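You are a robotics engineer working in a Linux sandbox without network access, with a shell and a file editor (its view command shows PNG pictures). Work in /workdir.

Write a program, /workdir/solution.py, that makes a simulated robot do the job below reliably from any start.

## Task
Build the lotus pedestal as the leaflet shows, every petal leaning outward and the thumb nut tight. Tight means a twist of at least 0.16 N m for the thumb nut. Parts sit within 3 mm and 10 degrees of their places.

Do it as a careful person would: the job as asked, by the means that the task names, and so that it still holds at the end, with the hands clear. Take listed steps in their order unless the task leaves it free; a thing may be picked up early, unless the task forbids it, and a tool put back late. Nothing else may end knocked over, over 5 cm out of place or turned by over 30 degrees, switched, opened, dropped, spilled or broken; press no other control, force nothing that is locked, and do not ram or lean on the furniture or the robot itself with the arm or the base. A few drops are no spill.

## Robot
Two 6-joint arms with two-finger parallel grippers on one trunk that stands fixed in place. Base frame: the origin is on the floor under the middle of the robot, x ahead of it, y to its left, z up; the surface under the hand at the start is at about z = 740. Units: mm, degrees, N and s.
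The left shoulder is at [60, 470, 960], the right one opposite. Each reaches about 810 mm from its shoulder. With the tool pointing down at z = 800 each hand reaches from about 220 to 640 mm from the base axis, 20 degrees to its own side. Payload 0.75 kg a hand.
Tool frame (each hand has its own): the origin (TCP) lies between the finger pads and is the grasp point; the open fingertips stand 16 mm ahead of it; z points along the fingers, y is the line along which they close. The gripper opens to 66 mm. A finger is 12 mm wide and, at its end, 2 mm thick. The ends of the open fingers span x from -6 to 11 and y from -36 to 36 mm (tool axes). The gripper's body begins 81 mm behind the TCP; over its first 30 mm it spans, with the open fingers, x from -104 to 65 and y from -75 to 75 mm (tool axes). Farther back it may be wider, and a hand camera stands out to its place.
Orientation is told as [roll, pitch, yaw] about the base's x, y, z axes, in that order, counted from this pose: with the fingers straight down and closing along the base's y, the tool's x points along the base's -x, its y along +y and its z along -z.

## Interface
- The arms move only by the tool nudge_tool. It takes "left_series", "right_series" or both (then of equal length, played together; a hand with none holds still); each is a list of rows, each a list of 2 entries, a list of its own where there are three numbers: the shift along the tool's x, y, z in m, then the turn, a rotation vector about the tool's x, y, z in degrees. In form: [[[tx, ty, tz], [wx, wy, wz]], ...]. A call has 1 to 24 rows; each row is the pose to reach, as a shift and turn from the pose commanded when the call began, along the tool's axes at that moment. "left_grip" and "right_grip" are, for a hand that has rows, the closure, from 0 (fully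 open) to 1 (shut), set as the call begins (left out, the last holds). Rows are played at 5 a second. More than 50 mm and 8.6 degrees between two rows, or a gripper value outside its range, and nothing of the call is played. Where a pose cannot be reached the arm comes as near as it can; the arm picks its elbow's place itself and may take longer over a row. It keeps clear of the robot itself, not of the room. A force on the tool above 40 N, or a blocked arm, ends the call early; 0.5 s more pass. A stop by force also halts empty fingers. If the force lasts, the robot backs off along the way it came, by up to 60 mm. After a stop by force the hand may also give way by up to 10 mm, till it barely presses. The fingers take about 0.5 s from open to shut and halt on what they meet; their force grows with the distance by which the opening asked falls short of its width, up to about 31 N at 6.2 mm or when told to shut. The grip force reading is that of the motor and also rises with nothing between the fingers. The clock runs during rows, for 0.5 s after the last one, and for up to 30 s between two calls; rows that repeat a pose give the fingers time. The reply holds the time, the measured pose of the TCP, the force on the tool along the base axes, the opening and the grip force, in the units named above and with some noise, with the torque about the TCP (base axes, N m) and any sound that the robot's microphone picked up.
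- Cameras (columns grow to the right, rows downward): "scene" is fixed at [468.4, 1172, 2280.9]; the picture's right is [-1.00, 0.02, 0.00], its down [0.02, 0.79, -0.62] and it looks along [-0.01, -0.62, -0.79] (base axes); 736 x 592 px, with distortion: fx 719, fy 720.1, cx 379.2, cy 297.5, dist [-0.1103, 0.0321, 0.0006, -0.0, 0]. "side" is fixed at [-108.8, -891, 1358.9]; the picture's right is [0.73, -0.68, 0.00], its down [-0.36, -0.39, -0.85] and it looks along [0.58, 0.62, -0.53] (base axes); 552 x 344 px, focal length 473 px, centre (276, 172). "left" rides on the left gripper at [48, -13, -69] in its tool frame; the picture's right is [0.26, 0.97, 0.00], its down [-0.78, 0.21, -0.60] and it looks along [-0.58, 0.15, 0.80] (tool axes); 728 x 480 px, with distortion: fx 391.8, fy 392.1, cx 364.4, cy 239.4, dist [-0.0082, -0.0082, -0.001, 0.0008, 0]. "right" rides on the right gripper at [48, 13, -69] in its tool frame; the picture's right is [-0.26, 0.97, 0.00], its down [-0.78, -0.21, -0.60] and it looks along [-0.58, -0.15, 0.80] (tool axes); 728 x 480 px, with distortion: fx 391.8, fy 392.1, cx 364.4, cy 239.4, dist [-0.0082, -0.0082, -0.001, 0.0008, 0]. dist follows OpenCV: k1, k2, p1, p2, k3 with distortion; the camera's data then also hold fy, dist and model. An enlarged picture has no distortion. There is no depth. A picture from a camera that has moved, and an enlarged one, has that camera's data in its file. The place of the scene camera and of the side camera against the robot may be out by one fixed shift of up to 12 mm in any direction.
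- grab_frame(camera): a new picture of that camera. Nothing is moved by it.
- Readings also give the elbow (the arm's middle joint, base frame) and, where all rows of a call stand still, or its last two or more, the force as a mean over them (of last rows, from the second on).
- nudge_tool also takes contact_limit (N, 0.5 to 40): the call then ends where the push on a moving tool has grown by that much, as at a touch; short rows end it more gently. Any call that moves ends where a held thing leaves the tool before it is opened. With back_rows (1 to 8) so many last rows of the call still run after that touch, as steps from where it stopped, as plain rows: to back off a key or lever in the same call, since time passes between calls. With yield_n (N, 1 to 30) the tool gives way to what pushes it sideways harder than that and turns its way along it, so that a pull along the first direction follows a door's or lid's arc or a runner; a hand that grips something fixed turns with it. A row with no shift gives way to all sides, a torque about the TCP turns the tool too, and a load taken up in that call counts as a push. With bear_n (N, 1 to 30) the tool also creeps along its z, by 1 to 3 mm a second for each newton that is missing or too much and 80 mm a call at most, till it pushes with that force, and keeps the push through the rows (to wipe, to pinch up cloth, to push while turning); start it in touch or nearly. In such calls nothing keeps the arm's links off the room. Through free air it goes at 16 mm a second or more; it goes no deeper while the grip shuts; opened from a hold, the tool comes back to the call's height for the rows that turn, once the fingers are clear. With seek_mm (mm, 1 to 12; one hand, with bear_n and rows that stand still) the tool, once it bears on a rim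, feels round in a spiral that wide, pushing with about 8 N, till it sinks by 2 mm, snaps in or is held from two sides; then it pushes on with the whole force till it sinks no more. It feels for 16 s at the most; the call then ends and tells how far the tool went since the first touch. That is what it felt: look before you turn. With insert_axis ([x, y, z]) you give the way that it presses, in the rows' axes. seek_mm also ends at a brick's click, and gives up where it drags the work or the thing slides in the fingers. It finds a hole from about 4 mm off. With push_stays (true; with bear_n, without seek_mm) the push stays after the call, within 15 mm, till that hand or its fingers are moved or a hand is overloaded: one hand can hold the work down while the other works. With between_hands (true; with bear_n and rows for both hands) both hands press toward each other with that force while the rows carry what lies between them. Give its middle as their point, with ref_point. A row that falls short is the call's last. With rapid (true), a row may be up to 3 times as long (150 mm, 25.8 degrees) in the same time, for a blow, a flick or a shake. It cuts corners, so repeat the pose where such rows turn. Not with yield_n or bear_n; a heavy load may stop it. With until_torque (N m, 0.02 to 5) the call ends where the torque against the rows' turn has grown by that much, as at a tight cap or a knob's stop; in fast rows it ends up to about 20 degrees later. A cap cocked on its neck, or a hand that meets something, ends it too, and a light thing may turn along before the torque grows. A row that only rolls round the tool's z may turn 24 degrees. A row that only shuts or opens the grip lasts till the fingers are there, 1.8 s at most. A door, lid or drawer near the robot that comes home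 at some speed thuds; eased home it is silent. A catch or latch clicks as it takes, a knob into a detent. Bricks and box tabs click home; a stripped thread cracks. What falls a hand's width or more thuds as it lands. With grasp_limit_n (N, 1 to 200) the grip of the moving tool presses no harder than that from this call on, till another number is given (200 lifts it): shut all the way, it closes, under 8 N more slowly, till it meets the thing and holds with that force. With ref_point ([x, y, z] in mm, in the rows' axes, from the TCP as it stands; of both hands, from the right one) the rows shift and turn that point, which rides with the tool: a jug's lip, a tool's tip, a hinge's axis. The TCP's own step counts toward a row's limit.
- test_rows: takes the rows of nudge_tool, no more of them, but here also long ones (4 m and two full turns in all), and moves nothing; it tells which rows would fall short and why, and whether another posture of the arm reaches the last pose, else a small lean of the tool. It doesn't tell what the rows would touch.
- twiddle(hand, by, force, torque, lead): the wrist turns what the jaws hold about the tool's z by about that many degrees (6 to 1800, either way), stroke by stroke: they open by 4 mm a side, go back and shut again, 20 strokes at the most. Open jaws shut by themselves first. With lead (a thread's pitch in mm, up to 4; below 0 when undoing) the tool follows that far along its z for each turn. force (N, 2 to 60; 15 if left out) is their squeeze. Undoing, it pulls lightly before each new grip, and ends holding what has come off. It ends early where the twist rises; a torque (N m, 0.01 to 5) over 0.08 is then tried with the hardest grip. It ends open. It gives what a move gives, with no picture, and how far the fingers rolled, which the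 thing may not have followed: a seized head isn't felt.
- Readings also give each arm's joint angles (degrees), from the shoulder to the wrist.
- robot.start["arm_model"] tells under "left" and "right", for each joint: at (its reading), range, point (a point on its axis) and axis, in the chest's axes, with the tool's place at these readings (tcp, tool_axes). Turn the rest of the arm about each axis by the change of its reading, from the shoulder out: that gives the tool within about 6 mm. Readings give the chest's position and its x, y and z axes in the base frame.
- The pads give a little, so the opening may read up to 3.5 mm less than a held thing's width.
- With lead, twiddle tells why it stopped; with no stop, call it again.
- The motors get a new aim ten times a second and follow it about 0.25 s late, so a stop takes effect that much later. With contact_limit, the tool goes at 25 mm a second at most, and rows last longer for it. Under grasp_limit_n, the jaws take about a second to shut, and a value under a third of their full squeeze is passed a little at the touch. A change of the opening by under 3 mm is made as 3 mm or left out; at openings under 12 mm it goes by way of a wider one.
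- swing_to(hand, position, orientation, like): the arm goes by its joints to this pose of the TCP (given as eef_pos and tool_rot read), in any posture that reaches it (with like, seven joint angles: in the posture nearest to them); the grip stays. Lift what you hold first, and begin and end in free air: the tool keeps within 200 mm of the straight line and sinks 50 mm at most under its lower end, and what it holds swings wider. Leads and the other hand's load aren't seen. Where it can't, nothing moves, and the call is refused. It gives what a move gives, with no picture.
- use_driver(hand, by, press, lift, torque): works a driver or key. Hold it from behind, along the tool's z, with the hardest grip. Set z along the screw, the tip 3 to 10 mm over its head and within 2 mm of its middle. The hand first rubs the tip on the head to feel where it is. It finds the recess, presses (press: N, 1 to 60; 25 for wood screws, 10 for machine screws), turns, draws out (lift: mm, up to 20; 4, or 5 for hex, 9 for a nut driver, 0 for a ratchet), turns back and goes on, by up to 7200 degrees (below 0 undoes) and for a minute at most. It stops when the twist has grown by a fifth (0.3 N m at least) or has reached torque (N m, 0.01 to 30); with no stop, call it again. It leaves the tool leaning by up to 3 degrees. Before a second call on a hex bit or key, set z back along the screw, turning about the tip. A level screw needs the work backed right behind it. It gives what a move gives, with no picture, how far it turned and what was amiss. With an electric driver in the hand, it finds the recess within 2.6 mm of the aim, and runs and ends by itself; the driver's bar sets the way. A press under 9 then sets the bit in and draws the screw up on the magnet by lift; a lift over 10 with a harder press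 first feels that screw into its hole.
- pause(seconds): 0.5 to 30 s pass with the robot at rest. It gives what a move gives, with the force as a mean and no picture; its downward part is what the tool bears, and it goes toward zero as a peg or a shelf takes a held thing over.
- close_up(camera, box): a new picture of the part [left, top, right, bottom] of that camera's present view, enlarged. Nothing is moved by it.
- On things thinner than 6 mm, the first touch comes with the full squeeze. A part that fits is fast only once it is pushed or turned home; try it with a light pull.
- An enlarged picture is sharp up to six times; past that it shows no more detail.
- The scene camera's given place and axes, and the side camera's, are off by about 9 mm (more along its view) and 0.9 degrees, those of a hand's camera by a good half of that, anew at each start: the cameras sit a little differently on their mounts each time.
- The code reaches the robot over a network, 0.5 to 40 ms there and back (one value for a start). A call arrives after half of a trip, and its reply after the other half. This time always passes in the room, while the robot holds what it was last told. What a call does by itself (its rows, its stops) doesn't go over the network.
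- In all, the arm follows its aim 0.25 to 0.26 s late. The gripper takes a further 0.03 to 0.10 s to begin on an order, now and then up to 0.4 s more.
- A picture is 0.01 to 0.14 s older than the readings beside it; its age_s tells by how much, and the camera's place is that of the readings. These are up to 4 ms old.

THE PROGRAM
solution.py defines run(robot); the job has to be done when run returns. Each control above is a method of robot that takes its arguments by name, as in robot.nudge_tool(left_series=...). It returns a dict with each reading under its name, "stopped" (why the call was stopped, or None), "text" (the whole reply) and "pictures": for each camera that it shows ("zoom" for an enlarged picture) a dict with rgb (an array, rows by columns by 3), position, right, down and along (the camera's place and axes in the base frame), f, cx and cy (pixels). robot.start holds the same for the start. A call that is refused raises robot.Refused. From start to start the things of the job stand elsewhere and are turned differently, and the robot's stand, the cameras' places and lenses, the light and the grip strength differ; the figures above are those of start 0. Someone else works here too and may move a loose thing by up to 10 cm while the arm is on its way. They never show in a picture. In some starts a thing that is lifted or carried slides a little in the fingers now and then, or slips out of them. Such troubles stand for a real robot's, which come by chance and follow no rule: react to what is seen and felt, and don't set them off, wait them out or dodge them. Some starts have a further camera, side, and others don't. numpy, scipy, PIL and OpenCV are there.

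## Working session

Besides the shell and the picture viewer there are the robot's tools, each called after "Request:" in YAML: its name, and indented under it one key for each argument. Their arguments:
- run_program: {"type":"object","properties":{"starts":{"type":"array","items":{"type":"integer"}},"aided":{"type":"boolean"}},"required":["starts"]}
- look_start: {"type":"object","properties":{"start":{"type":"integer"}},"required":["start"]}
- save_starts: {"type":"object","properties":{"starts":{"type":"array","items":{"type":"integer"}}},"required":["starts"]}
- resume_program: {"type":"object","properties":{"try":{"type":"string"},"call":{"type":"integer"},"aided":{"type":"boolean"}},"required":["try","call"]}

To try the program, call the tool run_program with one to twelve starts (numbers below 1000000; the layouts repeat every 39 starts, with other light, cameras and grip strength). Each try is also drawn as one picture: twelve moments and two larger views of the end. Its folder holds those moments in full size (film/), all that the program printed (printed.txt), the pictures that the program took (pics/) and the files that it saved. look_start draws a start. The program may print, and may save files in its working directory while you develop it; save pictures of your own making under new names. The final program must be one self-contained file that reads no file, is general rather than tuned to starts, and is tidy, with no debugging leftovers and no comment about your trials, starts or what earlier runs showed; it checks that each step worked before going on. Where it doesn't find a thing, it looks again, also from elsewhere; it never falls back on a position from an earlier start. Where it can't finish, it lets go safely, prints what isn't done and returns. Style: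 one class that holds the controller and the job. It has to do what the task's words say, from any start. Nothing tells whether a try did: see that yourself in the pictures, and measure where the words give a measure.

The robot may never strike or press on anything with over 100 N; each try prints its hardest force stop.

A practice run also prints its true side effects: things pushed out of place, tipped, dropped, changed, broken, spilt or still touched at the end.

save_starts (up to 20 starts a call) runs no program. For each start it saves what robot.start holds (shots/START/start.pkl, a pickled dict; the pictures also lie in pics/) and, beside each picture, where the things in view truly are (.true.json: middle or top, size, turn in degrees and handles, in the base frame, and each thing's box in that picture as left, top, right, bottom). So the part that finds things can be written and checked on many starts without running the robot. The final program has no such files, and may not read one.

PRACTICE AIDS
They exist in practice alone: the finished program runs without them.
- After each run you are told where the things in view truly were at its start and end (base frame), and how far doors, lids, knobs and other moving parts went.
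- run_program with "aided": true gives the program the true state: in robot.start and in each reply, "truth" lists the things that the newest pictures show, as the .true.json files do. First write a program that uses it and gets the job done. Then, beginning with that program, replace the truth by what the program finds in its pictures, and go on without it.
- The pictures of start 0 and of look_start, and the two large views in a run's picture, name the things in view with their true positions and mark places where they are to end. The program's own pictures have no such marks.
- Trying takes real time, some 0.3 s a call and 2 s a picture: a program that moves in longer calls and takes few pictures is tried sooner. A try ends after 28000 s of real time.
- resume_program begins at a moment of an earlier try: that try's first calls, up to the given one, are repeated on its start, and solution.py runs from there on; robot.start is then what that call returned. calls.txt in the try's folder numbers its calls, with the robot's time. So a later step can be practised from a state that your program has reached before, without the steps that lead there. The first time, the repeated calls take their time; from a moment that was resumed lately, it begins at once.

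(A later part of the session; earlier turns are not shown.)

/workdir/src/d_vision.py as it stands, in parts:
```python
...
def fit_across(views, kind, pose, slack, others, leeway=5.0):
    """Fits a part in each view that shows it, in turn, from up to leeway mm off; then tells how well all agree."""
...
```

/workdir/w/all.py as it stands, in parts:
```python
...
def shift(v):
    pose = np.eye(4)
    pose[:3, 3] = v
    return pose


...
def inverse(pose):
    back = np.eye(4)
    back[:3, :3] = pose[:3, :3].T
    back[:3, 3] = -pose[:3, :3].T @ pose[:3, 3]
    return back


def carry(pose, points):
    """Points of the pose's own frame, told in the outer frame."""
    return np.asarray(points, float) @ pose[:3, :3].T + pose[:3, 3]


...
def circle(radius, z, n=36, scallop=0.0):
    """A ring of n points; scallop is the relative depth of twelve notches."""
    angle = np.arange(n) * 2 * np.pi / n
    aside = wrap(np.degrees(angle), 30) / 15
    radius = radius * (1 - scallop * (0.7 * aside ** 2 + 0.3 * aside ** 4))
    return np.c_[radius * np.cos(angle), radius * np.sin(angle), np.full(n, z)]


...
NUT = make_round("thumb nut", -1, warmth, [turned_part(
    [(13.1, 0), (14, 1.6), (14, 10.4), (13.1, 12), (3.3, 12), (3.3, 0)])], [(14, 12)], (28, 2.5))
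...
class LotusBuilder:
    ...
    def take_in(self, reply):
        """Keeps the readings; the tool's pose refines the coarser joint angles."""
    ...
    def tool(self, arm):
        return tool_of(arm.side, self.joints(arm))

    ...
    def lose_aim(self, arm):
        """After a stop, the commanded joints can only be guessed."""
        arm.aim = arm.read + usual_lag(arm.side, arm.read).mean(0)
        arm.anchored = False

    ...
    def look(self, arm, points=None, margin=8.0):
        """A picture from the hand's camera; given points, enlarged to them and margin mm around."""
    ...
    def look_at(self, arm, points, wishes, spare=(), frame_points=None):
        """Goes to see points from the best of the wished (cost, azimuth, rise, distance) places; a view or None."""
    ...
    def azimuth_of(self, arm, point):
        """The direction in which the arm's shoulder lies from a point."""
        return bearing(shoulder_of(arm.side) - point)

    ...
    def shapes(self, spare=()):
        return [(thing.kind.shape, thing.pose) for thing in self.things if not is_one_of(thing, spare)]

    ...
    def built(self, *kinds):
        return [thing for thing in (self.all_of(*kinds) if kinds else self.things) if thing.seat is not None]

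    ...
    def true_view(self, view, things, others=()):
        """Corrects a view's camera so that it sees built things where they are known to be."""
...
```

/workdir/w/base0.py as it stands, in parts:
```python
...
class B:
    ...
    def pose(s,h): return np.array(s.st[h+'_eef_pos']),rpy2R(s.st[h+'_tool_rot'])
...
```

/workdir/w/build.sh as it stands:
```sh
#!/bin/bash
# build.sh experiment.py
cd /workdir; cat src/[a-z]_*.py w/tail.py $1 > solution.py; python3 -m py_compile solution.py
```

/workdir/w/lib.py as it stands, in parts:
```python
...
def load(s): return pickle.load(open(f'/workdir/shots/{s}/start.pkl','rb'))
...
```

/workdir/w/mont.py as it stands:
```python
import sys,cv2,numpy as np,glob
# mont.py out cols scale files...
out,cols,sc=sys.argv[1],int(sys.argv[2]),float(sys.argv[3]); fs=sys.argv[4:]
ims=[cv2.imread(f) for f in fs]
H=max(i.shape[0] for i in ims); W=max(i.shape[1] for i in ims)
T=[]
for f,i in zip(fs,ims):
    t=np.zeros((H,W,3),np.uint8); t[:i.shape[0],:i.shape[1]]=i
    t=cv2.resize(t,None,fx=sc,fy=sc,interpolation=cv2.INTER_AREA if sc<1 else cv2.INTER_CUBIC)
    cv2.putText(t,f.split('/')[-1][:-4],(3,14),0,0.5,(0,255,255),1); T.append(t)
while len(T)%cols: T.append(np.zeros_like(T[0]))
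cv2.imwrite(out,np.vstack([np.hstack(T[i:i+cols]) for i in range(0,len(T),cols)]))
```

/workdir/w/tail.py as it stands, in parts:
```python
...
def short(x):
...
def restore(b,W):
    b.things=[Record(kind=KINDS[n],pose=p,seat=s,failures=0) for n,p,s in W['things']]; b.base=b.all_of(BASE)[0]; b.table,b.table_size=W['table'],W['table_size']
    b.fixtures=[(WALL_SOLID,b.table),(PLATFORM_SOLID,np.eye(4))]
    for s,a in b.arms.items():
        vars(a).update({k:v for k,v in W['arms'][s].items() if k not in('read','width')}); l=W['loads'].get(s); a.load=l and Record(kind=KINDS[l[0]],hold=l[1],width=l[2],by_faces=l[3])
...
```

```bash
cd /workdir && cat src/j_stack.py
```

```text
    # ------------------------------------------------------------ the base and its post

    def put_base(self, pose):
        for thing in self.built():
            thing.pose = pose @ thing.seat

    def assembly(self):
        """The base with all that is built onto it, as one kind of thing."""
        return Record(shape=joined([(thing.kind.shape, thing.seat) for thing in self.built()]), tint=None)

    def watch(self, arm, frame_points=None):
        """Takes a free hand to where it has the whole base in view, out of the other's way."""
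        toward = self.azimuth_of(arm, self.base.pose[:3, 3])
        wishes = [(abs(aside) / 30 + abs(rise - 38) / 20, toward + aside * arm.side, rise, 370)
                  for aside in (10, -10, 30) for rise in (38, 50)]
        points = carry(self.base.pose, [[0, 0, 60], [0, 0, POST_TOP]])
        frame_points = self.base_frame() if frame_points is None else frame_points
        return need(self.look_at(arm, points, wishes, self.built(), frame_points), "can't get a look at the base")

    def base_frame(self):
        return carry(self.base.pose, np.vstack([circle(95, 0, 8), circle(60, POST_TOP + 30, 8)]))

    def locate_base(self, arm, view=None):
        """Brings the base's pose up to date from where the arm watches it, and seeks it if it was moved."""
        whole, others = self.assembly(), self.shapes(self.built())
        holder = self.other(arm)
        others += [(holder.load.kind.shape, self.tool(holder) @ holder.load.hold)] if holder.load else []
        view = view or self.look(arm, self.base_frame())
        found = fit_across([view], whole, self.base.pose, [5, 5, 1.5, 0.4, 0.4, 4], others)
        if found.support < 0.62:
            guesses = [(whole, self.base.pose @ turn(Z * yaw), ON_A_LEVEL) for yaw in range(-180, 180, 6)]
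            wide = self.look(arm)
            sought = best_match([wide], guesses if self.built(*PETALS) else guesses[25:35], 130, [], tried=8)
            found = sought if sought and sought.support > found.support + 0.05 else found
            need(found.support > 0.5, "the base isn't to be seen")
            self.put_base(upright([*found.pose[:2, 3], TABLE], bearing(found.pose[:2, 0])))
            self.review([wide], self.base.pose[:3, 3], 60)
        self.put_base(upright([*found.pose[:2, 3], TABLE], bearing(found.pose[:2, 0])))
        return view

    def true_view(self, view, things, others=()):
        """Corrects a view's camera so that it sees built things where they are known to be."""
        whole = Record(shape=joined([(thing.kind.shape, thing.seat) for thing in things]), tint=None)
        middle = shift(carry(self.base.pose, whole.shape.points).mean(0) * [0, 0, 1] - Z * TABLE)
        whole.shape = joined([(whole.shape, inverse(middle))])
        pose = self.base.pose @ middle
        found = fit_across([view], whole, pose, [3, 3, 2.5, 0.5, 0.5, 1.5], [*self.shapes(things), *others])
        if found.support > 0.5:
            view.pose = pose @ inverse(found.pose) @ view.pose
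        return found.support

    def threading(self, arm, kind, hold, width):
        """The best way to lower a part so held over the post, or None."""
        level, obstacles = LEVELS[kind.name], self.obstacles()
        seats = [upright(Z * level, yaw) for yaw in range(0, 360, 60 if kind.period == 60 else 12)]
        options = [Record(cost=0.0, seat=seat, pose=self.base.pose @ shift(Z * (POST_TOP + 14 - level)) @ seat @ inverse(hold))
                   for seat in seats]
        best = None
        for option in self.ranked(arm, options)[:7]:
            seated = self.base.pose @ option.seat @ inverse(hold)
            for option.drop in (0, 6, 12, 20):
                poses = [shift(Z * (option.drop + rise)) @ seated for rise in (0, 15, 35)]
                room = self.room_for(arm, poses, min(width + 10, 66), obstacles)
                if room > 1.5:
                    option.cost += option.drop / 5 + (1 - room / 10) ** 2 + self.strain(arm, self.reach(arm, poses[0]))
                    best = option if best is None or option.cost < best.cost else best
                    break
        return best

    def plan_hub_grasp(self, arm, thing):
        """The grasp with which a round part is best put on the post; else any, to lay it down better."""
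        by_style = {}
        for tilt in (0, 15, 25, 35, 45, 52):
            for flip in (0, 180):
                grasps = hub_grasps(thing.kind, tilt, flip)
                clear = [grasp for _, grasp in zip(range(4), self.clear_grasps(arm, thing, grasps))]
                if clear:
                    by_style[tilt, flip] = min(clear, key=lambda grasp: grasp.cost)
        for (tilt, _), grasp in by_style.items():
            if thing.kind is NUT:
                grasp.cost += tilt
            else:
                way = self.threading(arm, thing.kind, grasp.hold, grasp.width)
                grasp.cost += way.cost + (tilt / 60) ** 2 if way else 20 + tilt / 20
        return min(by_style.values(), key=lambda grasp: grasp.cost, default=None)

    def aim_over_post(self, arm, way):
        """Holds the part just over the post, and measures it against the post with both cameras."""
        load, watcher = arm.load, self.other(arm)
        hover = shift(Z * (POST_TOP + 14 - way.seat[2, 3])) @ self.base.pose @ way.seat
        need(self.bring(arm, hover @ inverse(load.hold)), "no way to the post")
        need(arm.load, f"the {load.kind.name} slipped")
        part = self.tool(arm) @ load.hold
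        top = np.vstack([corners_of(load.kind, part), carry(self.base.pose, circle(45, POST_TOP - 90, 6))])
        views = [self.watch(watcher, top), self.look(arm, top)]
        seen = [self.true_view(view, self.built(), [(load.kind.shape, part)]) for view in views]
        need(max(seen) > 0.5, "the post isn't where it was")
        need(self.measure_load(arm, views, [3, 3, 3, 4, 4, 4]) > 0.5, f"the {load.kind.name} isn't seen in the jaws")

    def lower(self, arm, pose, pace, sway):
        """Lowers the tool to the pose, swaying where it is held up; tells how far above it stays."""
        self.glide(arm, shift(-Z * 1.5) @ pose, pace, free=False)
        for radius in sway:
            short = self.tool(arm)[2, 3] - pose[2, 3]
            if short < 2.0 or not arm.load:
                break
            press = shift(Z * max(short - 7, -3)) @ pose
            around = [moved(press, np.r_[heading(angle) * radius, 0, 0, 1.2 * radius * np.sin(np.radians(2 * angle + 40))])
                      for angle in range(0, 361, 45)] + [press]
            route = [joints for joints in (self.reach(arm, place) for place in around) if joints is not None]
            self.follow({arm.side: route or [self.joints(arm)]}, 2 * radius, False)
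            if self.tool(arm)[2, 3] - pose[2, 3] < short - 2:
                self.glide(arm, shift(-Z * 2.5) @ pose, pace, free=False)
        return self.tool(arm)[2, 3] - pose[2, 3]

    def put_on_post(self, arm):
        """Lowers the held round part over the post, down to its seat."""
        load, watcher = arm.load, self.other(arm)
        kind, level = load.kind, LEVELS[load.kind.name]
        self.locate_base(watcher, self.watch(watcher))
        way = self.threading(arm, kind, load.hold, load.width)
        if way is None:
            return self.lay_down(arm)
        self.aim_over_post(arm, way)
        seated = self.base.pose @ way.seat @ inverse(load.hold)
        over = shift(Z * (POST_TOP - 8 - level)) @ seated
        self.glide(arm, shift(Z * 12) @ over)
        self.settle(arm, shift(Z * 12) @ over, load.hold[:3, 3])
        short = self.lower(arm, shift(Z * max(168 - level, 0)) @ seated, 9, (1.5, 3))
        if short < 4 and level + way.drop < 168:
            short = self.lower(arm, shift(Z * way.drop) @ seated, 14, (1.5, 1.5, 2.5))
        if short > 5 and arm.load and self.tool(arm)[2, 3] - seated[2, 3] > 165 - level:
            self.glide(arm, shift(Z * 25) @ over, 14, free=False)
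            need(False, f"the {kind.name} doesn't go over the post")
        self.let_go(arm, load.width + 12)
        self.confirm_seated(watcher, kind, way.seat)

    def confirm_seated(self, watcher, kind, seat):
        """Takes a part for built in, if the watching hand sees it on its seat."""
        view = self.look(watcher, self.base_frame())
        thing = self.add(Record(kind=kind, pose=self.base.pose @ seat), seat)
        self.locate_base(watcher, view)
        self.true_view(view, self.built())
        fits = [fit(view, kind.shape, shift(Z * rise) @ thing.pose, [1, 1, 2, 1, 1, 3], self.shapes([thing]), None, (8, 4))
                for rise in np.arange(0, POST_TOP - seat[2, 3], 4)]
        found = max(fits, key=lambda match: match.support + 0.1 * (match is fits[0]))
        if found.support < 0.45 or found.pose[2, 3] - thing.pose[2, 3] > 2.5:
            self.forget(thing)
            need(False, f"the {kind.name} isn't on its seat")

    def shift_base(self, arm, target):
        """Lifts the base a little by its post and sets it down at the target; False if the arm can't."""
        obstacles = self.obstacles(arm, self.built())
        lift = 8 if self.base_can_slide(target, obstacles) else 42
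        change = step_between(self.base.pose, target)
        options = [Record(cost=(tilt / 25) ** 2, hold=hub_hold((16, 171), azimuth, tilt, flip))
                   for azimuth in range(30, 390, 60) for tilt in (0, 12, 25, 40) for flip in (0, 180)[:2 if tilt else 1]]
        for option in options:
            option.pose = self.base.pose @ inverse(option.hold)
            end = self.reach(arm, target @ inverse(option.hold))
            option.cost += np.inf if end is None else self.strain(arm, end)
        stack = [(thing.kind.solid, thing.pose) for thing in self.built()]
        for option in self.ranked(arm, options):
            poses = [shift(Z * lift) @ moved(self.base.pose, change * part) @ inverse(option.hold)
                     for part in np.linspace(0, 1, 3 + int(max(norm(change[:3]) / 15, abs(change[5]) / 8)))]
            route = [self.reach(arm, pose) for pose in poses]
            away = unit(Z * 0.3 - option.pose[:3, 2])
            if (option.cost == np.inf or self.room_for(arm, poses, 30, obstacles) < 4
                    or np.abs(np.diff(route, axis=0)).max() > 35
                    or self.room_for(arm, [shift(away * back) @ option.pose for back in (0, 20, 44)], 34, stack) < 1
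                    or not self.travel(arm, shift(away * 44) @ option.pose, width=40)):
                continue
            self.carry_base(arm, option.hold, target, route, away)
            return True
        return False

    def base_can_slide(self, target, obstacles):
        return all(self.clearance([(BASE.solid, shift(Z * 4) @ between(self.base.pose, target, part))], obstacles,
                                  5, table=False) >= 4 for part in np.linspace(0, 1, 9))

    def carry_base(self, arm, hold, target, route, away):
        view = self.look(arm, carry(self.base.pose, np.vstack([circle(45, 110, 6), circle(5, POST_TOP, 6)])))
        camera = view.pose
        need(self.true_view(view, self.built()) > 0.5, "the base isn't where it was")
        error = shift(carry(camera @ inverse(view.pose), carry(self.base.pose, Z * 175)) - carry(self.base.pose, Z * 175))
        grip = error @ self.base.pose @ inverse(hold)
        self.glide(arm, grip, 16, width=34)
        self.settle(arm, grip, tolerance=1.3, tries=2)
        if not 11 < self.grip(arm, 0) < 19.5:
            self.let_go(arm, 40, away)
            need(False, "the grip on the post failed")
        sag = np.array([0, -1.0, -0.55, 0, 0, 0])
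        self.follow({arm.side: [joints + sag for joints in route]}, 12, False)
        self.follow({arm.side: self.line(arm, self.tool(arm), target @ inverse(hold)) or route[-1:]}, 5, False)
        self.put_base(target)
        self.let_go(arm, 36, away)

    def base_place(self):
        """The nearest free place for the base at which the right hand can stand upright over its post."""
        here = self.base.pose[:3, 3]
        places = np.array([here + [x, y, 8] for x in range(-160, 161, 8) for y in range(-240, 241, 8)])
        room = np.min([distances(*body, places) for body in self.obstacles(spare=self.built())], axis=0) - 87
        edge = carry(inverse(self.table), places)[:, 0] + self.table_size[0]
        right, left = (np.linalg.norm((places - shoulder_of(side))[:, :2], axis=1) for side in (-1, 1))
        way = np.linalg.norm((places - here)[:, :2], axis=1)
        costs = ((np.maximum(right - 530, 0) / 14) ** 2 + (np.maximum(left - 630, 0) / 45) ** 2 + (np.maximum(88 - edge, 0) / 12) ** 2
                 + (np.maximum(28 - room, 0) / 14) ** 2 + 99 * (room < 5) * (way > 0) + way / 200 + 0.8 * (way > 0))
        return places[costs.argmin()] - 8 * Z

    def arrange_base(self, yaw=0.0):
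        """Brings the base to a handy place and turns it by yaw, with the right hand if that is free."""
        arm = self.arms[1 if self.arms[-1].load else -1]
        watcher = self.other(arm)
        self.locate_base(*([arm, self.watch(arm)] if watcher.load else [watcher, self.watch(watcher)]))
        place = self.base_place()
        for part in (1, 0.5):
            target = between(self.base.pose, upright(place, bearing(self.base.pose[:2, 0]) + yaw), part)
            if norm(step_between(self.base.pose, target)) < 1 or self.shift_base(arm, target):
                return self.locate_base(*([arm, self.watch(arm)] if watcher.load else [watcher]))
        need(False, "the base can't be moved")
```

```bash
cd /workdir && cat src/k_petal.py src/c_parts.py
```

```text
    # ------------------------------------------------------------ petals

    def petal_seats(self, kind):
        """The seats on the base of the slots that are still free."""
        seats = [self.built(kind.ring)[0].seat @ slot for slot in kind.ring.slots]
        return [seat for seat in seats if all(norm((seat - petal.seat)[:3, 3]) > 12 for petal in self.built(kind))]

    def slotting(self, arm, kind, hold):
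        """The best free slot for a petal so held, or None."""
        options = []
        for seat in self.petal_seats(kind):
            aside = wrap(bearing((self.base.pose @ seat)[:2, 0]) - self.azimuth_of(arm, self.base.pose[:3, 3]))
            options.append(Record(cost=(aside / 45) ** 2 + aside * arm.side / -60, seat=seat,
                                  pose=shift(Z * 34) @ self.base.pose @ seat @ inverse(hold)))
        obstacles = self.obstacles()
        return next((option for option in self.ranked(arm, options) if option.cost < 3
                     and self.room_for(arm, [shift(-Z * 34) @ option.pose], 20, obstacles) > 0), None)

    def face_slot_to(self, arm, kind):
        """Turns the base, if need be, until a free slot faces the arm."""
        for _ in range(3):
            if self.slotting(arm, kind, face_hold(kind, 0, 0)) and self.slotting(arm, kind, face_hold(kind, 0, 180)):
                return
            toward = self.azimuth_of(arm, self.base_place())
            asides = np.array([wrap(bearing((self.base.pose @ seat)[:2, 0]) - toward) for seat in self.petal_seats(kind)])
            yaws = np.arange(-150, 151, 5)
            worth = [np.clip(1.6 - (wrap(asides + yaw) / 40) ** 2, 0, 1.2).sum() - abs(yaw) / 400 for yaw in yaws]
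            self.arrange_base(yaws[np.argmax(worth)])
        need(False, "no slot can be brought within reach")

    def receiving(self, arm, kind, hold, width):
        """The face grasps by which the other hand can take a petal that the arm holds so."""
        giver = self.hand_bodies(arm.side, inverse(hold), width) + self.hand_bodies(arm.side, inverse(hold), width + 10)[1:]
        clear = []
        for grasp in face_grasps(kind):
            taker = [body for back in (0, 30) for body in
                     self.hand_bodies(-arm.side, inverse(grasp.hold) @ shift(-Z * back), grasp.width + 2 * grasp.spare)]
            gap = self.clearance(taker, giver, 12, table=False)
            if gap > 3.5:
                grasp.cost += (1 - gap / 12) ** 2
                clear.append(grasp)
        return clear

    def plan_petal_grasp(self, arm, thing):
        """By its faces if the petal stands free; else by its rims, best so that it can be handed over."""
        kind = thing.kind
        grasps = [grasp for _, grasp in zip(range(4), self.clear_grasps(arm, thing, face_grasps(kind))) if grasp.room > 1.5]
        if not grasps:
            seen = set()
            for grasp in self.clear_grasps(arm, thing, rim_grasps(kind), 600):
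                if grasp.style not in seen and len(seen) < 12:
                    seen.add(grasp.style)
                    grasp.cost += min([taking.cost for taking in self.receiving(arm, kind, grasp.hold, grasp.width)], default=2.5)
                    grasps.append(grasp)
                elif len(seen) == 12:
                    break
        return min(grasps, key=lambda grasp: grasp.cost, default=None)

    def meeting(self, arm):
        """Where the arm holds its petal out, and the grasp with which the other hand takes it; or None."""
        load, taker, obstacles = arm.load, self.other(arm), self.obstacles()
        grasps = self.receiving(arm, load.kind, load.hold, load.width)
        front = carry(self.table, [-self.table_size[0], 0, 0])[0]
        options = []
        for place in ([front + x, self.base.pose[1, 3] + y * arm.side, z] for x in (80, 140) for y, z in ((130, 990), (40, 1040), (170, 930))):
            for grasp in grasps:
                for aside, rise, roll in np.ndindex(5, 4, 8):
                    pointing = heading(self.azimuth_of(taker, place) + 130 + 25 * aside, -5 - 20 * rise)
                    pose = frame(place, pointing, Z) @ turn(Z * 45 * roll)
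                    giving = self.reach(arm, pose @ grasp.hold @ inverse(load.hold))
                    if giving is not None:
                        cost = grasp.cost + self.strain(arm, giving) + (place[2] - 930) / 400
                        options.append(Record(cost=cost + np.abs(giving - self.joints(arm)).max() / 400, pose=pose, grasp=grasp, giving=giving))
        for option in self.ranked(taker, options)[:150]:
            poses = [option.pose @ shift(-Z * back) for back in (0, 30, 62)]
            offer = tool_of(arm.side, option.giving)
            forearm = self.arm_bodies(arm, option.giving)[3:4]
            if (self.room_for(arm, [offer, offer @ shift(-Z * 55)], 66, obstacles, 20) >= 20
                    and self.room_for(taker, poses, 30, obstacles + forearm, 20) >= 20
                    and self.slotting(taker, load.kind, option.grasp.hold)):
                return offer, option.grasp
        return None

    def hand_over(self, arm):
        """Passes a petal, held by its rims, to the other hand, which takes it by its faces."""
        load, taker, kind = arm.load, self.other(arm), arm.load.kind
        meeting = self.meeting(arm)
        if meeting is None:
            return self.lay_down(arm)
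        offer, grasp = meeting
        need(self.bring(arm, offer), "no way to the other hand")
        need(arm.load, f"the {kind.name} slipped")
        opening = grasp.width + 2 * grasp.spare
        need(self.travel(taker, self.tool(arm) @ load.hold @ inverse(grasp.hold) @ shift(-Z * 62), width=opening),
             "no way to the other hand")
        view = self.look(arm, corners_of(kind, self.tool(arm) @ load.hold))
        need(self.measure_load(arm, [view], [2, 2, 2, 4, 4, 4]) > 0.5, f"the {kind.name} isn't seen in the jaws")
        pose = self.tool(arm) @ load.hold @ inverse(grasp.hold)
        need(self.glide(taker, pose @ shift(-Z * 45)) and self.glide(taker, pose, 14), "the hands don't meet")
        self.settle(taker, pose, tolerance=1.0, tries=2)
        if not 0.3 * grasp.width < self.grip(taker, 0) < grasp.width + 3:
            self.let_go(taker, opening)
            need(False, f"the other hand missed the {kind.name}")
        taker.load = Record(kind=kind, hold=grasp.hold, width=taker.width, by_faces=True)
        self.let_go(arm, load.width + 12)
        need(taker.load, f"the {kind.name} slipped")
        self.grip(arm, 66)
        self.measure_load(taker, [self.look(arm, corners_of(kind, self.tool(taker) @ grasp.hold))], [3, 3, 3, 7, 7, 7])

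    def slot_views(self, watcher, kind, seat, hover):
        """Two close views of a slot and the tenon over it, from well apart."""
        slot = self.base.pose @ seat
        points = np.vstack([carry(slot, rectangle(6.5, 11, 0.5)), carry(hover, rectangle(7, 14, -TENON)),
                            carry(hover, rectangle(9, 19, 2))])
        shown = np.vstack([corners_of(kind, hover), corners_of(kind.ring, self.built(kind.ring)[0].pose)])
        toward, views = self.azimuth_of(watcher, slot[:3, 3]), []
        for _ in range(2):
            taken = [view.pose[:3, 3] - slot[:3, 3] for view in views]
            wishes = [(abs(rise - 35) / 50 + distance / 120
                       + sum(max(60 - angle_between(eye * [1, 1, 0], heading(toward + aside)), 0) / 12 for eye in taken)
                       + (not taken) * (abs(aside) < 30) * 0.4,
                       toward + aside, rise, distance)
                      for aside in range(-75, 91, 15) for rise in (22, 35, 50) for distance in (170, 220)]
            views += filter(None, [self.look_at(watcher, points, wishes, frame_points=shown)])
        return need(views, "can't get a look at the slot")

    def insert(self, arm):
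        """Sets the petal that the arm holds by its faces into a slot, while the other hand watches."""
        load, watcher, kind = arm.load, self.other(arm), arm.load.kind
        self.locate_base(watcher, self.watch(watcher))
        if not self.slotting(arm, kind, load.hold):
            self.face_slot_to(arm, kind)
        way = need(self.slotting(arm, kind, load.hold), "no slot is within reach")
        need(self.bring(arm, way.pose), "no way to the slot")
        need(arm.load, f"the {kind.name} slipped")
        self.glide(arm, shift(-Z * 13) @ way.pose)
        views = self.slot_views(watcher, kind, way.seat, self.tool(arm) @ load.hold)
        seat = self.sight_slot(views, arm, way.seat)
        seated = self.base.pose @ seat @ inverse(load.hold)
        offset = self.peck(arm, seated)
        short = TENON if offset is None else self.lower(arm, shift(offset) @ seated, 5, (1.5, 2.5))
        need(arm.load, f"the {kind.name} slipped")
        view = self.look(watcher, np.vstack([corners_of(kind, self.base.pose @ seat), corners_of(kind.ring, self.built(kind.ring)[0].pose)]))
        self.true_view(view, self.built(BASE, kind.ring, *PETALS), [(kind.shape, self.tool(arm) @ load.hold)])
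        support = self.measure_load(arm, [view], [2, 2, 2, 4, 4, 4])
        left = (inverse(self.base.pose @ seat) @ self.tool(arm) @ load.hold)[:3, 3]
        if short > 4.5 or support > 0.6 and (left[2] > 4.5 or norm(left[:2]) > 4):
            self.glide(arm, shift(Z * 30) @ seated, 10, free=False)
            need(False, f"the {kind.name} missed its slot")
        self.let_go(arm, load.width + 16)
        self.confirm_petal(watcher, kind, seat)

    def peck(self, arm, seated):
        """Dips the tenon at its aim and round about it until it enters; the offset at which it did, or None."""
        hold = arm.load.hold
        tenon, slot = carry(hold, -Z * TENON), seated @ hold
        for across, along in ((0, 0), (0, 0), (1.3, 0), (-1.3, 0), (0, 1.6), (0, -1.6), (2.2, 0), (-2.2, 0)):
            offset = slot[:3, :2] @ [across, along]
            above = shift(offset + Z * (TENON + 3)) @ seated
            self.glide(arm, above, 8, free=False)
            self.settle(arm, above, tenon, 0.9, 2)
            self.glide(arm, shift(-Z * 9.5) @ above, 4, free=False)
            need(arm.load, "a petal slipped")
            if carry(self.tool(arm), tenon)[2] - slot[2, 3] < -3.8:
                return offset
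        return None

    def sight_slot(self, views, arm, seat):
        """Measures the ring's turn on the post, and the held petal against it; the slot's seat as it is seen."""
        load = arm.load
        ring, held = self.built(load.kind.ring)[0], [(load.kind.shape, self.tool(arm) @ load.hold)]
        seen = [self.true_view(view, self.built(), held) for view in views]
        need(max(seen) > 0.5, "the base isn't where it was")
        found = fit_across(views, ring.kind, ring.pose, [0.4, 0.4, 0.4, 0.3, 0.3, 2.5], self.shapes([ring]) + held, 3)
        play = turn(Z * wrap(bearing(found.pose[:2, 0]) - bearing(ring.pose[:2, 0])))
        for thing in self.built(ring.kind, load.kind):
            thing.seat = play @ thing.seat
        self.put_base(self.base.pose)
        for view in views:
            self.true_view(view, self.built(BASE, ring.kind, load.kind), held)
        present = self.petal_in(views, load.kind, play @ seat, held)
        if present.support > 0.6 and present.share > 0.25:
            self.count_in(present, play @ seat)
            self.draw_back(arm, [Z * 30])
            need(False, "the slot is taken")
        need(self.measure_load(arm, views, [3, 3, 3, 5, 5, 5]) > 0.5, f"the {load.kind.name} isn't seen in the jaws")
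        return play @ seat

    def petal_in(self, views, kind, seat, others=()):
        """How a petal down in this slot fits the views, whatever its colour there."""
        plain = Record(shape=kind.shape, tint=None)
        found = fit_across(views, plain, self.base.pose @ seat @ turn(Y * 3), [1, 1, 2, 2, 4, 2], [*self.shapes(), *others], 3)
        found.kind, found.rise = kind, found.pose[2, 3] - (self.base.pose @ seat)[2, 3]
        return found

    def count_in(self, found, seat):
        self.add(found, seat @ turn(Y * turn_of(inverse(self.base.pose @ seat) @ found.pose)[1]))
        self.put_base(self.base.pose)

    def confirm_petal(self, watcher, kind, seat):
        """Takes a petal for built in, if the watching hand sees it down in its slot."""
        pose = self.base.pose @ seat
        views = [self.look(watcher, corners_of(kind, pose), 35)]
        self.true_view(views[0], self.built(), [(kind.shape, pose)])
        found = self.petal_in(views, kind, seat)
        if found.support < 0.55 or found.rise > 2.5:
            views.append(self.watch(watcher))
            self.true_view(views[1], self.built(), [(kind.shape, pose)])
            found = self.petal_in(views, kind, seat)
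        need(found.support > 0.45 and found.rise < 3.5, f"the {kind.name} isn't down in its slot")
        self.count_in(found, seat)
# ---------------------------------------------------------------- the parts

def redness(colours):
    return np.clip((colours[..., 0] / (colours[..., 1] + 4) - 1.15) / 0.25, 0, 1)


def warmth(colours):
    """Pale wood and brass: warmer than the green table, yet not red."""
    red, green, blue = np.moveaxis(colours + 4, -1, 0)
    return (np.clip((red / green - 0.93) / 0.08, 0, 1) * np.clip((1.9 - red / green) / 0.3, 0, 1)
            * np.clip((red / blue - 0.95) / 0.15, 0, 1))


def not_green(colours):
    return np.clip(((colours[..., 0] + 4) / (colours[..., 1] + 4) - 0.9) / 0.1, 0, 1)


def drabness(colours):
    return not_green(colours) * np.clip((1.75 - (colours[..., 0] + 4) / (colours[..., 2] + 4)) / 0.25, 0, 1)


def greenness(colours):
    return (1 - not_green(colours)) * np.clip(((colours[..., 1] + 4) / (colours[..., 2] + 4) - 1.0) / 0.04, 0, 1)


def prism(radius, low, high):
    return loft([circle(radius, low, 12), circle(radius, high, 12)])


def make_base():
    post = loft([hexagon(16, 26), hexagon(16, 183), hexagon(8, 191.5)])
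    foot = loft([hexagon(149, 0), hexagon(149, 10.5), hexagon(124.4, 10.5), hexagon(124.4, 26)])
    stud = loft([circle(3, 191.5, 12), circle(3, 208, 12), circle(2, 209, 12)])
    return Record(name="base", shape=make_shape(foot, post, stud), tint=not_green, count=1, period=60,
                  solid=make_solid(loft([hexagon(149, 0), hexagon(149, 10.5), hexagon(124.4, 26)]), post,
                                   prism(3, 191, 209)))


def make_round(name, side, tint, mesh, hull, grip, period=0):
    """hull lists (radius, top) steps from the bottom up; grip is its width and the fingertips' height."""
    lows = [0] + [top for _, top in hull]
    return Record(name=name, side=side, tint=tint, shape=make_shape(*mesh, crease=62), count=1, period=period,
                  solid=make_solid(*[prism(radius, low, top) for (radius, top), low in zip(hull, lows)]),
                  radius=max(radius for radius, _ in hull), height=lows[-1], grip=grip)


def make_ring(name, side, tint, radius, hub, height, slot_radius, slot_width, slot_yaw):
    """A petal ring; its x is toward a flat of its bore, and a slot's x points outward."""
    slots = [turn(Z * (slot_yaw + 60 * k)) @ shift([slot_radius, 0, 14]) for k in range(6)]
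    body = loft([circle(radius - 6, 0), circle(radius, 5), circle(radius, 14), circle(hub, 14),
                 circle(hub, height), hexagon(16.6, height, 36), hexagon(16.6, 0, 36)], closed=True)
    mouths = [mouth(carry(slot, rectangle(6.5, slot_width, 0.02))) for slot in slots]
    ring = make_round(name, side, tint, [body, *mouths], [(radius, 14), (hub, height)], (2 * hub, 17), 60)
    ring.slots = slots
    return ring


def make_petal(name, side, tint, ring, lean, length, tenon, offset, half_widths, keel):
    """Its origin is under its shoulder, z is along its tenon and it leans toward x.

    In the blade's frame z runs to the tip, x out of the back, and the origin is where it is widest.
    """
    stations = np.array([-0.02, 0.1, 0.2, 0.31, 0.42, 0.54, 0.66, 0.78, 0.89, 1.0]) * length
    depths = 1.2 + keel * np.array([0.12, 0.62, 0.82, 0.95, 1.0, 0.96, 0.82, 0.6, 0.32, 0.0])
    blade = shift(Z * 4.3) @ turn(Y * lean) @ shift([offset, 0, stations[4]])
    rings = []
    for z, width, depth in zip(stations - stations[4], half_widths, depths):
        hollow, flank = 0.35 * (depth - 1.2) - 1.2, depth - 0.2 * (depth - 1.2)
        rings.append(carry(blade, [[-1.2, width, z], [hollow, 0, z], [-1.2, -width, z], [1.2, -width, z],
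                                   [flank, -width / 2, z], [depth, 0, z], [flank, width / 2, z], [1.2, width, z]]))
    shoulder = block(8.2, tenon + 5, (0, 4.3))
    peg = loft([rectangle(3.4, tenon - 2.4, -10.5), rectangle(5.8, tenon, -8.1), rectangle(5.8, tenon, 0)])
    return Record(name=name, side=side, tint=tint, count=6, ring=ring, lean=lean, blade=blade,
                  outline=(stations - stations[4], half_widths), keel=1.2 + keel, thickness=2.4 + 0.65 * keel,
                  shape=make_shape(loft(rings), shoulder, peg),
                  solid=make_solid(loft(rings), shoulder, peg, spacing=5))


def make_rack(name, width, pitch, slot_width):
    """A plank with slots, in which petals stand leaning toward the robot."""
    slots = [upright([x, y, 17.5], 180) for x in (-22.2, 47.8) for y in (-pitch, 0, pitch)]
    plank = block(124, width, (0, 17.5))
    mouths = [mouth(carry(slot, rectangle(6.5, slot_width, 0.02))) for slot in slots]
    return Record(name=name, tint=warmth, count=1, slots=slots, height=17.5, shape=make_shape(plank, *mouths),
                  solid=make_solid(plank, spacing=12))


BASE = make_base()
SKIRT = make_round("petal skirt", 1, redness, [turned_part(
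    [(55.8, 0, 0.11), (55.8, 4, 0.11), (42, 15, 0.11), (28, 19, 0.11), (24, 19), (24, 30), (9.6, 30), (9.6, 0)], 72)],
    [(56, 9), (48, 19), (24, 30)], (48, 21), 30)
BEAD = make_round("ribbed bead", 1, drabness, [turned_part(
    [(18, 0), (25, 4.6), (26.7, 11), (25, 17.4), (18, 22), (9.6, 22), (9.6, 0)])], [(27, 22)], (53, 6.5))
PLATE = make_round("flower plate", -1, warmth, [turned_part(
    [(35, 0, 0.14), (45, 4, 0.14), (45, 6, 0.14), (20, 6), (20, 17), (9.6, 17), (9.6, 0)], 72)],
    [(45, 6), (20, 17)], (40, 8.5), 30)
WIDE_RING = make_ring("wide petal ring", -1, redness, 46, 17, 28, 36, 13.6, 0)
NARROW_RING = make_ring("narrow petal ring", 1, warmth, 30, 14, 26, 23, 11.6, 30)
COLLAR = make_round("stamen collar", -1, warmth, [turned_part(
    [(15, 0), (16.9, 2), (16.9, 10), (15.8, 11.3), (13, 12), (9.6, 12), (9.6, 0)])], [(17, 12)], (33.8, 3))
POD = make_round("seed pod", -1, redness, [turned_part(
    [(16.8, 0), (22.5, 8), (26.8, 16), (28.2, 24), (29, 30.8), (28, 32), (9.6, 32), (9.6, 0)])],
    [(23, 9), (29, 32)], (58, 22))
NUT = make_round("thumb nut", -1, warmth, [turned_part(
    [(13.1, 0), (14, 1.6), (14, 10.4), (13.1, 12), (3.3, 12), (3.3, 0)])], [(14, 12)], (28, 2.5))
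LARGE_PETAL = make_petal("large petal", 1, redness, WIDE_RING, 32.5, 65.2, 13.0, 3.05,
                         [9.2, 18.1, 23.1, 26.1, 27.3, 26.7, 23.4, 16.8, 8.5, 0.6], 6.2)
SMALL_PETAL = make_petal("small petal", -1, warmth, NARROW_RING, 29.5, 53.0, 10.9, 3.2,
                         [6.8, 12.0, 15.1, 17.0, 17.9, 17.4, 15.3, 11.1, 5.6, 0.5], 4.2)
LOOSE = [SKIRT, BEAD, PLATE, WIDE_RING, NARROW_RING, COLLAR, POD, NUT, LARGE_PETAL, SMALL_PETAL]
STACK = [SKIRT, BEAD, PLATE, WIDE_RING, NARROW_RING, COLLAR, POD, NUT]
LEVELS = dict(zip([kind.name for kind in STACK], np.cumsum([26] + [kind.height for kind in STACK])))
POST_TOP, TENON = 209.0, 10.5
PETALS = [LARGE_PETAL, SMALL_PETAL]
RACKS = [make_rack("large rack", 194, 81, 13.6), make_rack("small rack", 156, 62, 11.6)]
LEAFLET_STAND = loft([rectangle((0, 191), 423, 0), rectangle((148, 150), 423, 255)])
LEAFLET = Record(name="leaflet", tint=not_green, count=1, shape=make_shape(LEAFLET_STAND),
                 solid=make_solid(LEAFLET_STAND, spacing=14))
WALL_SOLID = make_solid(block((0, 300), 2400, (-200, 900)), spacing=600)
PLATFORM_SOLID = make_solid(block((-300, 177), 1220, (700, 864)), spacing=40)


def make_finger(sign, margin=0.0):
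    """The finger on the side of sign * y, with its tip's inner face at y = 0."""
    sections = [(-78, -17, 19, 7.5, 26.5), (-50, -26, 31, 6.8, 25.5), (-35, -20.5, 22, 5.3, 22), (16, -1.5, 9.3, 0, 1.8)]
    return loft([rectangle((x0 - margin, x1 + margin), (sign * (y0 - margin), sign * (y1 + margin)),
                           z + margin * (z > 0)) for z, x0, x1, y0, y1 in sections])


def placed(pose, mesh):
    return carry(pose, mesh[0]), mesh[1]


def camera_mount(side):
    return frame([48, -13 * side, -68.5], [-0.577, 0.154 * side, 0.802], [0.258 * side, 0.966, 0])


def make_palm(side):
    """The rail, the wrist, the bracket, and the cameras on both sides."""
    return [block((-18, 22), 150, (-99, -77)), block((-26, 24), 52, (-215, -99)), block((-64, -26), 30, (-130, -105)),
            placed(shift([-82.3, 0, -106]) @ turn(Y * 25), block(42, 42, (-23, 0))),
            placed(camera_mount(side), block(18, 18, (-24, -4)))]


FINGER_COVERS = {sign: make_shape(make_finger(sign, 1.2)) for sign in (1, -1)}
FINGER_SOLIDS = {sign: make_solid(make_finger(sign), spacing=5) for sign in (1, -1)}
PALM_COVERS = {side: make_shape(*make_palm(side)) for side in (1, -1)}
PALM_SOLIDS = {side: make_solid(*make_palm(side), spacing=12) for side in (1, -1)}
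FOREARM_SOLID = make_solid(block(64, 70, (-30, 330)), spacing=25)


# ---------------------------------------------------------------- grasps
# A grasp's hold is the part's pose in the tool's frame.

TIP = np.array([3.9, 0.0, 16.0])
STAND_OFF = 48.0
PATIENCE = 24


def hub_hold(width_and_height, azimuth, tilt, flip=0):
    """An upright round part held from that azimuth, the tool leaning toward it by tilt."""
    tool = frame([0, 0, 0], -heading(azimuth, 90 - tilt), heading(azimuth, -tilt)) @ turn(Z * flip)
    sine = np.sin(np.radians(tilt))
    tip = Z * (width_and_height[1] + 5.4 * sine) - heading(azimuth) * 4.5 * sine
    return inverse(shift(tip - tool[:3, :3] @ TIP) @ tool)


def rim_width(kind, skew):
    """How wide a petal is for fingertips that close across it at that skew."""
    along = np.linspace(kind.outline[0][0], kind.outline[0][-1], 60)
    rim = np.c_[along - 1, np.interp(along, *kind.outline)]
    across, aside = rim @ heading(90 - skew)[:2], rim @ heading(-skew)[:2]
    across_too, aside_too = rim * [1, -1] @ heading(90 - skew)[:2], rim * [1, -1] @ heading(-skew)[:2]
    return across[np.abs(aside) < 7].max() - across_too[np.abs(aside_too) < 7].min()


def rim_hold(kind, skew, tilt, flip, depth):
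    """A petal held by its two rims from its inner side, the fingertips that deep beyond them."""
    tool = turn(X * skew) @ frame([0, 0, 0], X, -Z) @ turn(Y * tilt) @ turn(Z * flip)
    corner = TIP + X * 5.4 * np.clip(tool[0, 0] / 0.35, -1, 1)
    lowest = tool[0, :3] @ (TIP - corner) + 5.4 * abs(tool[0, 0])
    return inverse(kind.blade @ shift(np.array([depth - lowest, 0, 1]) - tool[:3, :3] @ corner) @ tool)


def face_hold(kind, swing, flip):
    """A petal held by its two faces from its tip's side, the tool swung aside in the blade's plane."""
    tool = turn(X * swing) @ frame([0, 0, 0], -Z, Y) @ turn(Z * flip)
    pinch = np.array([kind.keel - kind.thickness / 2, 0, -3])
    return inverse(kind.blade @ shift(pinch - tool[:3, :3] @ TIP) @ tool)


def hub_grasps(kind, tilt, flip):
    """The nut is held on the tool's own axis, about which it will be turned."""
    centring = shift(-X * TIP[0] * (kind is NUT and tilt == 0))
    return [Record(hold=centring @ hub_hold(kind.grip, azimuth, tilt, flip), width=kind.grip[0], spare=7,
                   style=(tilt, flip), cost=0.0, by_faces=False) for azimuth in range(0, 360, 10)]


def rim_grasps(kind):
    widths = {skew: rim_width(kind, skew) for skew in (0, 15, -15, 30, -30, 45, -45, 57, -57)}
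    slimness = kind.outline[0][-1] / widths[0]
    return [Record(hold=rim_hold(kind, skew, tilt, flip, depth), width=width, spare=spare, style=(skew, tilt, flip),
                   cost=2.2 * (slimness * skew / 40) ** 2 + (tilt / 50) ** 2 + 0.4 * extra + 0.5 * (spare < 5),
                   by_faces=False)
            for skew, width in widths.items() for tilt in (0, 15, -15, 28, -28, 40, -40, 50, -50) for flip in (0, 180)
            for extra, depth in enumerate((kind.keel - 0.8, 3.8)) for spare in (6, 3.5)]


def face_grasps(kind):
    return [Record(hold=face_hold(kind, swing, flip), width=kind.thickness, spare=9, style=(swing, flip),
                   cost=(swing / 30) ** 2, by_faces=True)
            for swing in (0, 12, -12, 24, -24) for flip in (0, 180)]
```

```bash
cd /workdir && bash w/lg.sh runs/018_start4 318 40; cat w/lg.sh; tail -5 runs/018_start4/calls.txt; ls runs/018_start4 | tail -20
```

```text
#!/bin/bash
# lg.sh rundir fromcall [lines]
awk -v f=${2:-0} '{n=substr($1,2)+0; if(n>=f||$1!~/^\[/) print}' /workdir/runs/$1/log.txt | grep -v " add " | grep -v "> locate_base" | cut -c1-150 | head -${3:-70}
341 491.9 s nudge_tool
342 492.6 s nudge_tool
343 493.4 s nudge_tool
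344 494.2 s nudge_tool
345 495.7 s nudge_tool
d0302.jpg
d0309.jpg
d0311.jpg
d0314.jpg
d0315.jpg
d0322.jpg
d0324.jpg
d0326.jpg
d0333.jpg
d0335.jpg
d0338.jpg
d0339.jpg
film
film.png
log.pkl
log.txt
pics
printed.txt
solution.py
views.pkl
```

```bash
cd /workdir && bash w/lg.sh 018_start4 318 40; python3 w/mont.py /tmp/m.png 2 0.8 runs/018_start4/d0333.jpg runs/018_start4/d0335.jpg runs/018_start4/d0338.jpg runs/018_start4/d0339.jpg
```

```text
[318 470s]  lower right -> -1.60
[319 471s]  lower right -> 0.97
[320 472s]  grip right -> 66.10
[321 473s]  > confirm_seated left seed pod [0.0 0.0 161.0 0.0 0.0 -60.0]
[322 473s]   true_view view322 -> 0.72
[322 473s] > fetch thumb nut
[322 473s]  > inspect right thumb nut@[344.2 -217.7 743.7]
[324 476s]  plan_hub_grasp right -> {width=26.40 style=(0,0) cost=0.00 opening=40.40 room=10.00}
[324 476s]  > take right thumb nut@[343.7 -217.8 743.9] {width=26.40 style=(0,0) cost=0.00 opening=40.40 room=10.00}
[328 480s]   settle right -> 0.76
[330 482s]   settle right -> 1.60
[331 483s]   grip right -> 26.50
[333 484s]   measure_load right -> 0.73 [-1.8 0.1 -2.2 -0.1 -0.1 1.2]
[333 484s] > screw_on right
[339 490s]  true_view view338 -> 0.68
[339 490s]  true_view view339 -> 0.72
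[339 490s]  measure_load right -> 0.69 [-0.2 -1.9 1.0 -3.0 -3.7 0.3]
[344 494s]  settle right -> 1.53
```

View /tmp/m.png

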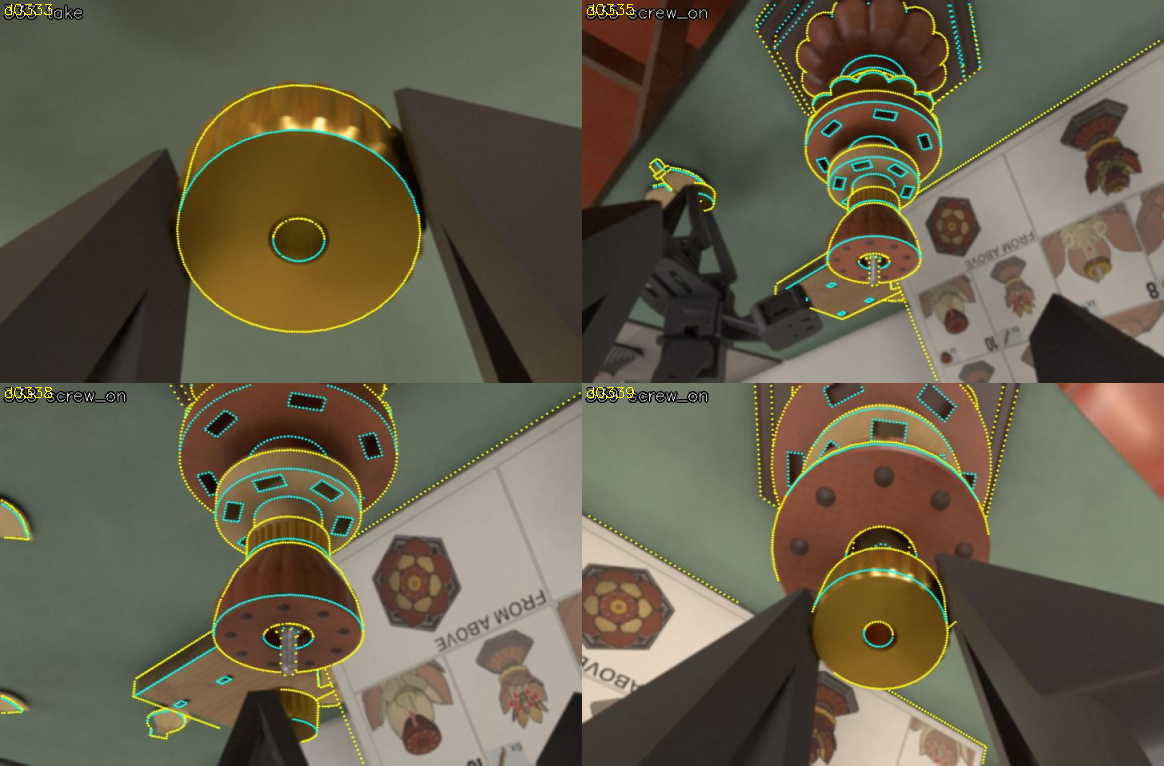

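```bash
cd /workdir && cat > w/x5.py <<'EOF'
def experiment(b):
    restore(b,pickle.load(open('/workdir/runs/018_start4/views.pkl','rb'))['checks'][345])
    R,L=b.arms[-1],b.arms[1]
    def see():
        pts=carry(b.base.pose,np.vstack([circle(32,160,8),circle(32,230,8)]))
        v=b.look(L,pts); b.true_view(v,b.built())
        fits=[fit_across([v],NUT,b.base.pose@shift(Z*z),[2,2,3,3,3,1],b.shapes()) for z in (193,197,201,205,209)]
        f=max(fits,key=lambda m:m.support)
        print('nut',short(inverse(b.base.pose)@f.pose),round(f.support,2),round(f.share,2),'tool',short(inverse(b.base.pose)@b.tool(R)))
    toward=b.azimuth_of(L,b.base.pose[:3,3])
    b.look_at(L,carry(b.base.pose,circle(15,200,6)),[(abs(a)/60+r/40,toward+a,r,200) for a in range(-60,61,20) for r in (10,20,30)],b.built())
    see()
    R.load=None
    for k in range(5):
        r=b.take_in(b.robot.twiddle(hand='right',by=1440,force=15,torque=0.25,lead=1.0))
        print(' | '.join(l for l in r['text'].split('\n') if not l.startswith(('left','chest','right_j','right_el'))))
        b.lose_aim(R); see()
        if r['stopped']: break
EOF
bash w/build.sh w/x5.py
```

```text
(no output)
```

Request:
resume_program:
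  try: "runs/018_start4"
  call: 345
  aided: true

```text
start 4: the program ran to its end; ended at 518 s after 6 calls; force stops 0; side effects: none; picture: runs/019_start4/film.png
truly, at the start (base frame, mm): pedestal base middle [450.0, 10.0, 844.0], turned -60.0 degrees; petal skirt middle [413.0, 210.0, 755.0], turned -124.0 degrees; ribbed bead middle [373.0, 356.0, 751.0], turned -19.0 degrees; flower plate middle [471.0, -170.0, 748.0], turned -93.0 degrees; wide petal ring middle [468.0, -303.0, 754.0], turned -74.0 degrees; narrow petal ring middle [425.0, 523.0, 753.0], turned -67.0 degrees; stamen collar middle [367.0, -148.0, 746.0], turned -98.0 degrees; seed pod middle [438.0, -423.0, 757.0], turned 137.0 degrees; large petal middle [499.0, 398.0, 746.0], turned 27.0 degrees; large petal middle [542.0, 534.0, 746.0], turned 180.0 degrees; large petal middle [574.0, 274.0, 781.0], turned 180.0 degrees; large petal middle [634.0, 522.0, 746.0], turned 165.0 degrees; large petal middle [711.0, 415.0, 746.0], turned -100.0 degrees; large petal middle [711.0, 288.0, 746.0], turned 44.0 degrees; small petal middle [350.0, -279.0, 746.0], turned -8.0 degrees; small petal middle [700.0, -306.0, 746.0], turned -105.0 degrees
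truly, at the end (base frame, mm): pedestal base middle [384.0, -30.0, 844.0], turned -60.0 degrees; petal skirt middle [385.0, -31.0, 781.0], turned 180.0 degrees; ribbed bead middle [385.0, -30.0, 807.0], turned -140.0 degrees; flower plate middle [384.0, -31.0, 826.0], turned -138.0 degrees; wide petal ring middle [384.0, -31.0, 849.0], turned -120.0 degrees; narrow petal ring middle [384.0, -30.0, 876.0], turned -180.0 degrees; stamen collar middle [384.0, -30.0, 895.0], turned -133.0 degrees; seed pod middle [384.0, -30.0, 917.0], turned 135.0 degrees; large petal middle [499.0, 398.0, 746.0], turned 27.0 degrees; large petal middle [542.0, 534.0, 746.0], turned 180.0 degrees; large petal middle [574.0, 274.0, 781.0], turned 180.0 degrees; large petal middle [634.0, 522.0, 746.0], turned 165.0 degrees; large petal middle [711.0, 415.0, 746.0], turned -100.0 degrees; large petal middle [711.0, 288.0, 746.0], turned 44.0 degrees; small petal middle [350.0, -279.0, 746.0], turned -8.0 degrees; small petal middle [700.0, -306.0, 746.0], turned -105.0 degrees
nut [0.8 0.1 203.9 -2.7 0.5 0.1] 0.72 0.38 tool [-0.4 2.6 223.8 -13.1 -175.7 4.4]
time_s: 518.2 | right_eef_pos: [382.8, -24.3, 971.3] | right_tool_rot: [2.9, -6.1, -82.4] | right_ft_force: [-3.1, -4.9, -1.8] | right_mean force: [-2.04, -3.08, -0.74] | right_moment: [0.07, -0.11, 0.0] | right_width: 0.0 | right_grip_force: 17.9 | fingers rolled: 150.0 | strokes: 2 | stopped: the grip shut on nothing
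nut [-0.3 -3.5 203.0 1.3 -0.5 0.1] 0.66 0.51 tool [0.7 4.6 232.2 171.0 50.8 -5.6]
built 7 calls 5 sim 518.2 real 45 cpu 1
```

```bash
cd /workdir && ls runs/019_start4 runs/019_start4/pics runs/019_start4/film; cat runs/019_start4/calls.txt | tail -8; python3 w/mont.py /tmp/m.png 2 0.8 runs/019_start4/d0*.jpg
```

```text
runs/019_start4:
calls.txt
d0002.jpg
d0003.jpg
d0005.jpg
film
film.png
log.pkl
log.txt
pics
printed.txt
solution.py
views.pkl

runs/019_start4/film:
00_0s.png
01_27s.png
02_48s.png
03_80s.png
04_110s.png
05_138s.png
06_198s.png
07_234s.png
08_296s.png
09_368s.png
10_433s.png
11_518s.png

runs/019_start4/pics:
387_left.json
387_left.png
388_zoom.json
388_zoom.png
391_zoom.json
391_zoom.png
344 494.2 s nudge_tool
345 495.7 s nudge_tool
346 496.7 s pause
347 498.7 s nudge_tool
348 498.7 s grab_frame
349 498.8 s close_up
350 518.2 s twiddle
351 518.2 s close_up
```

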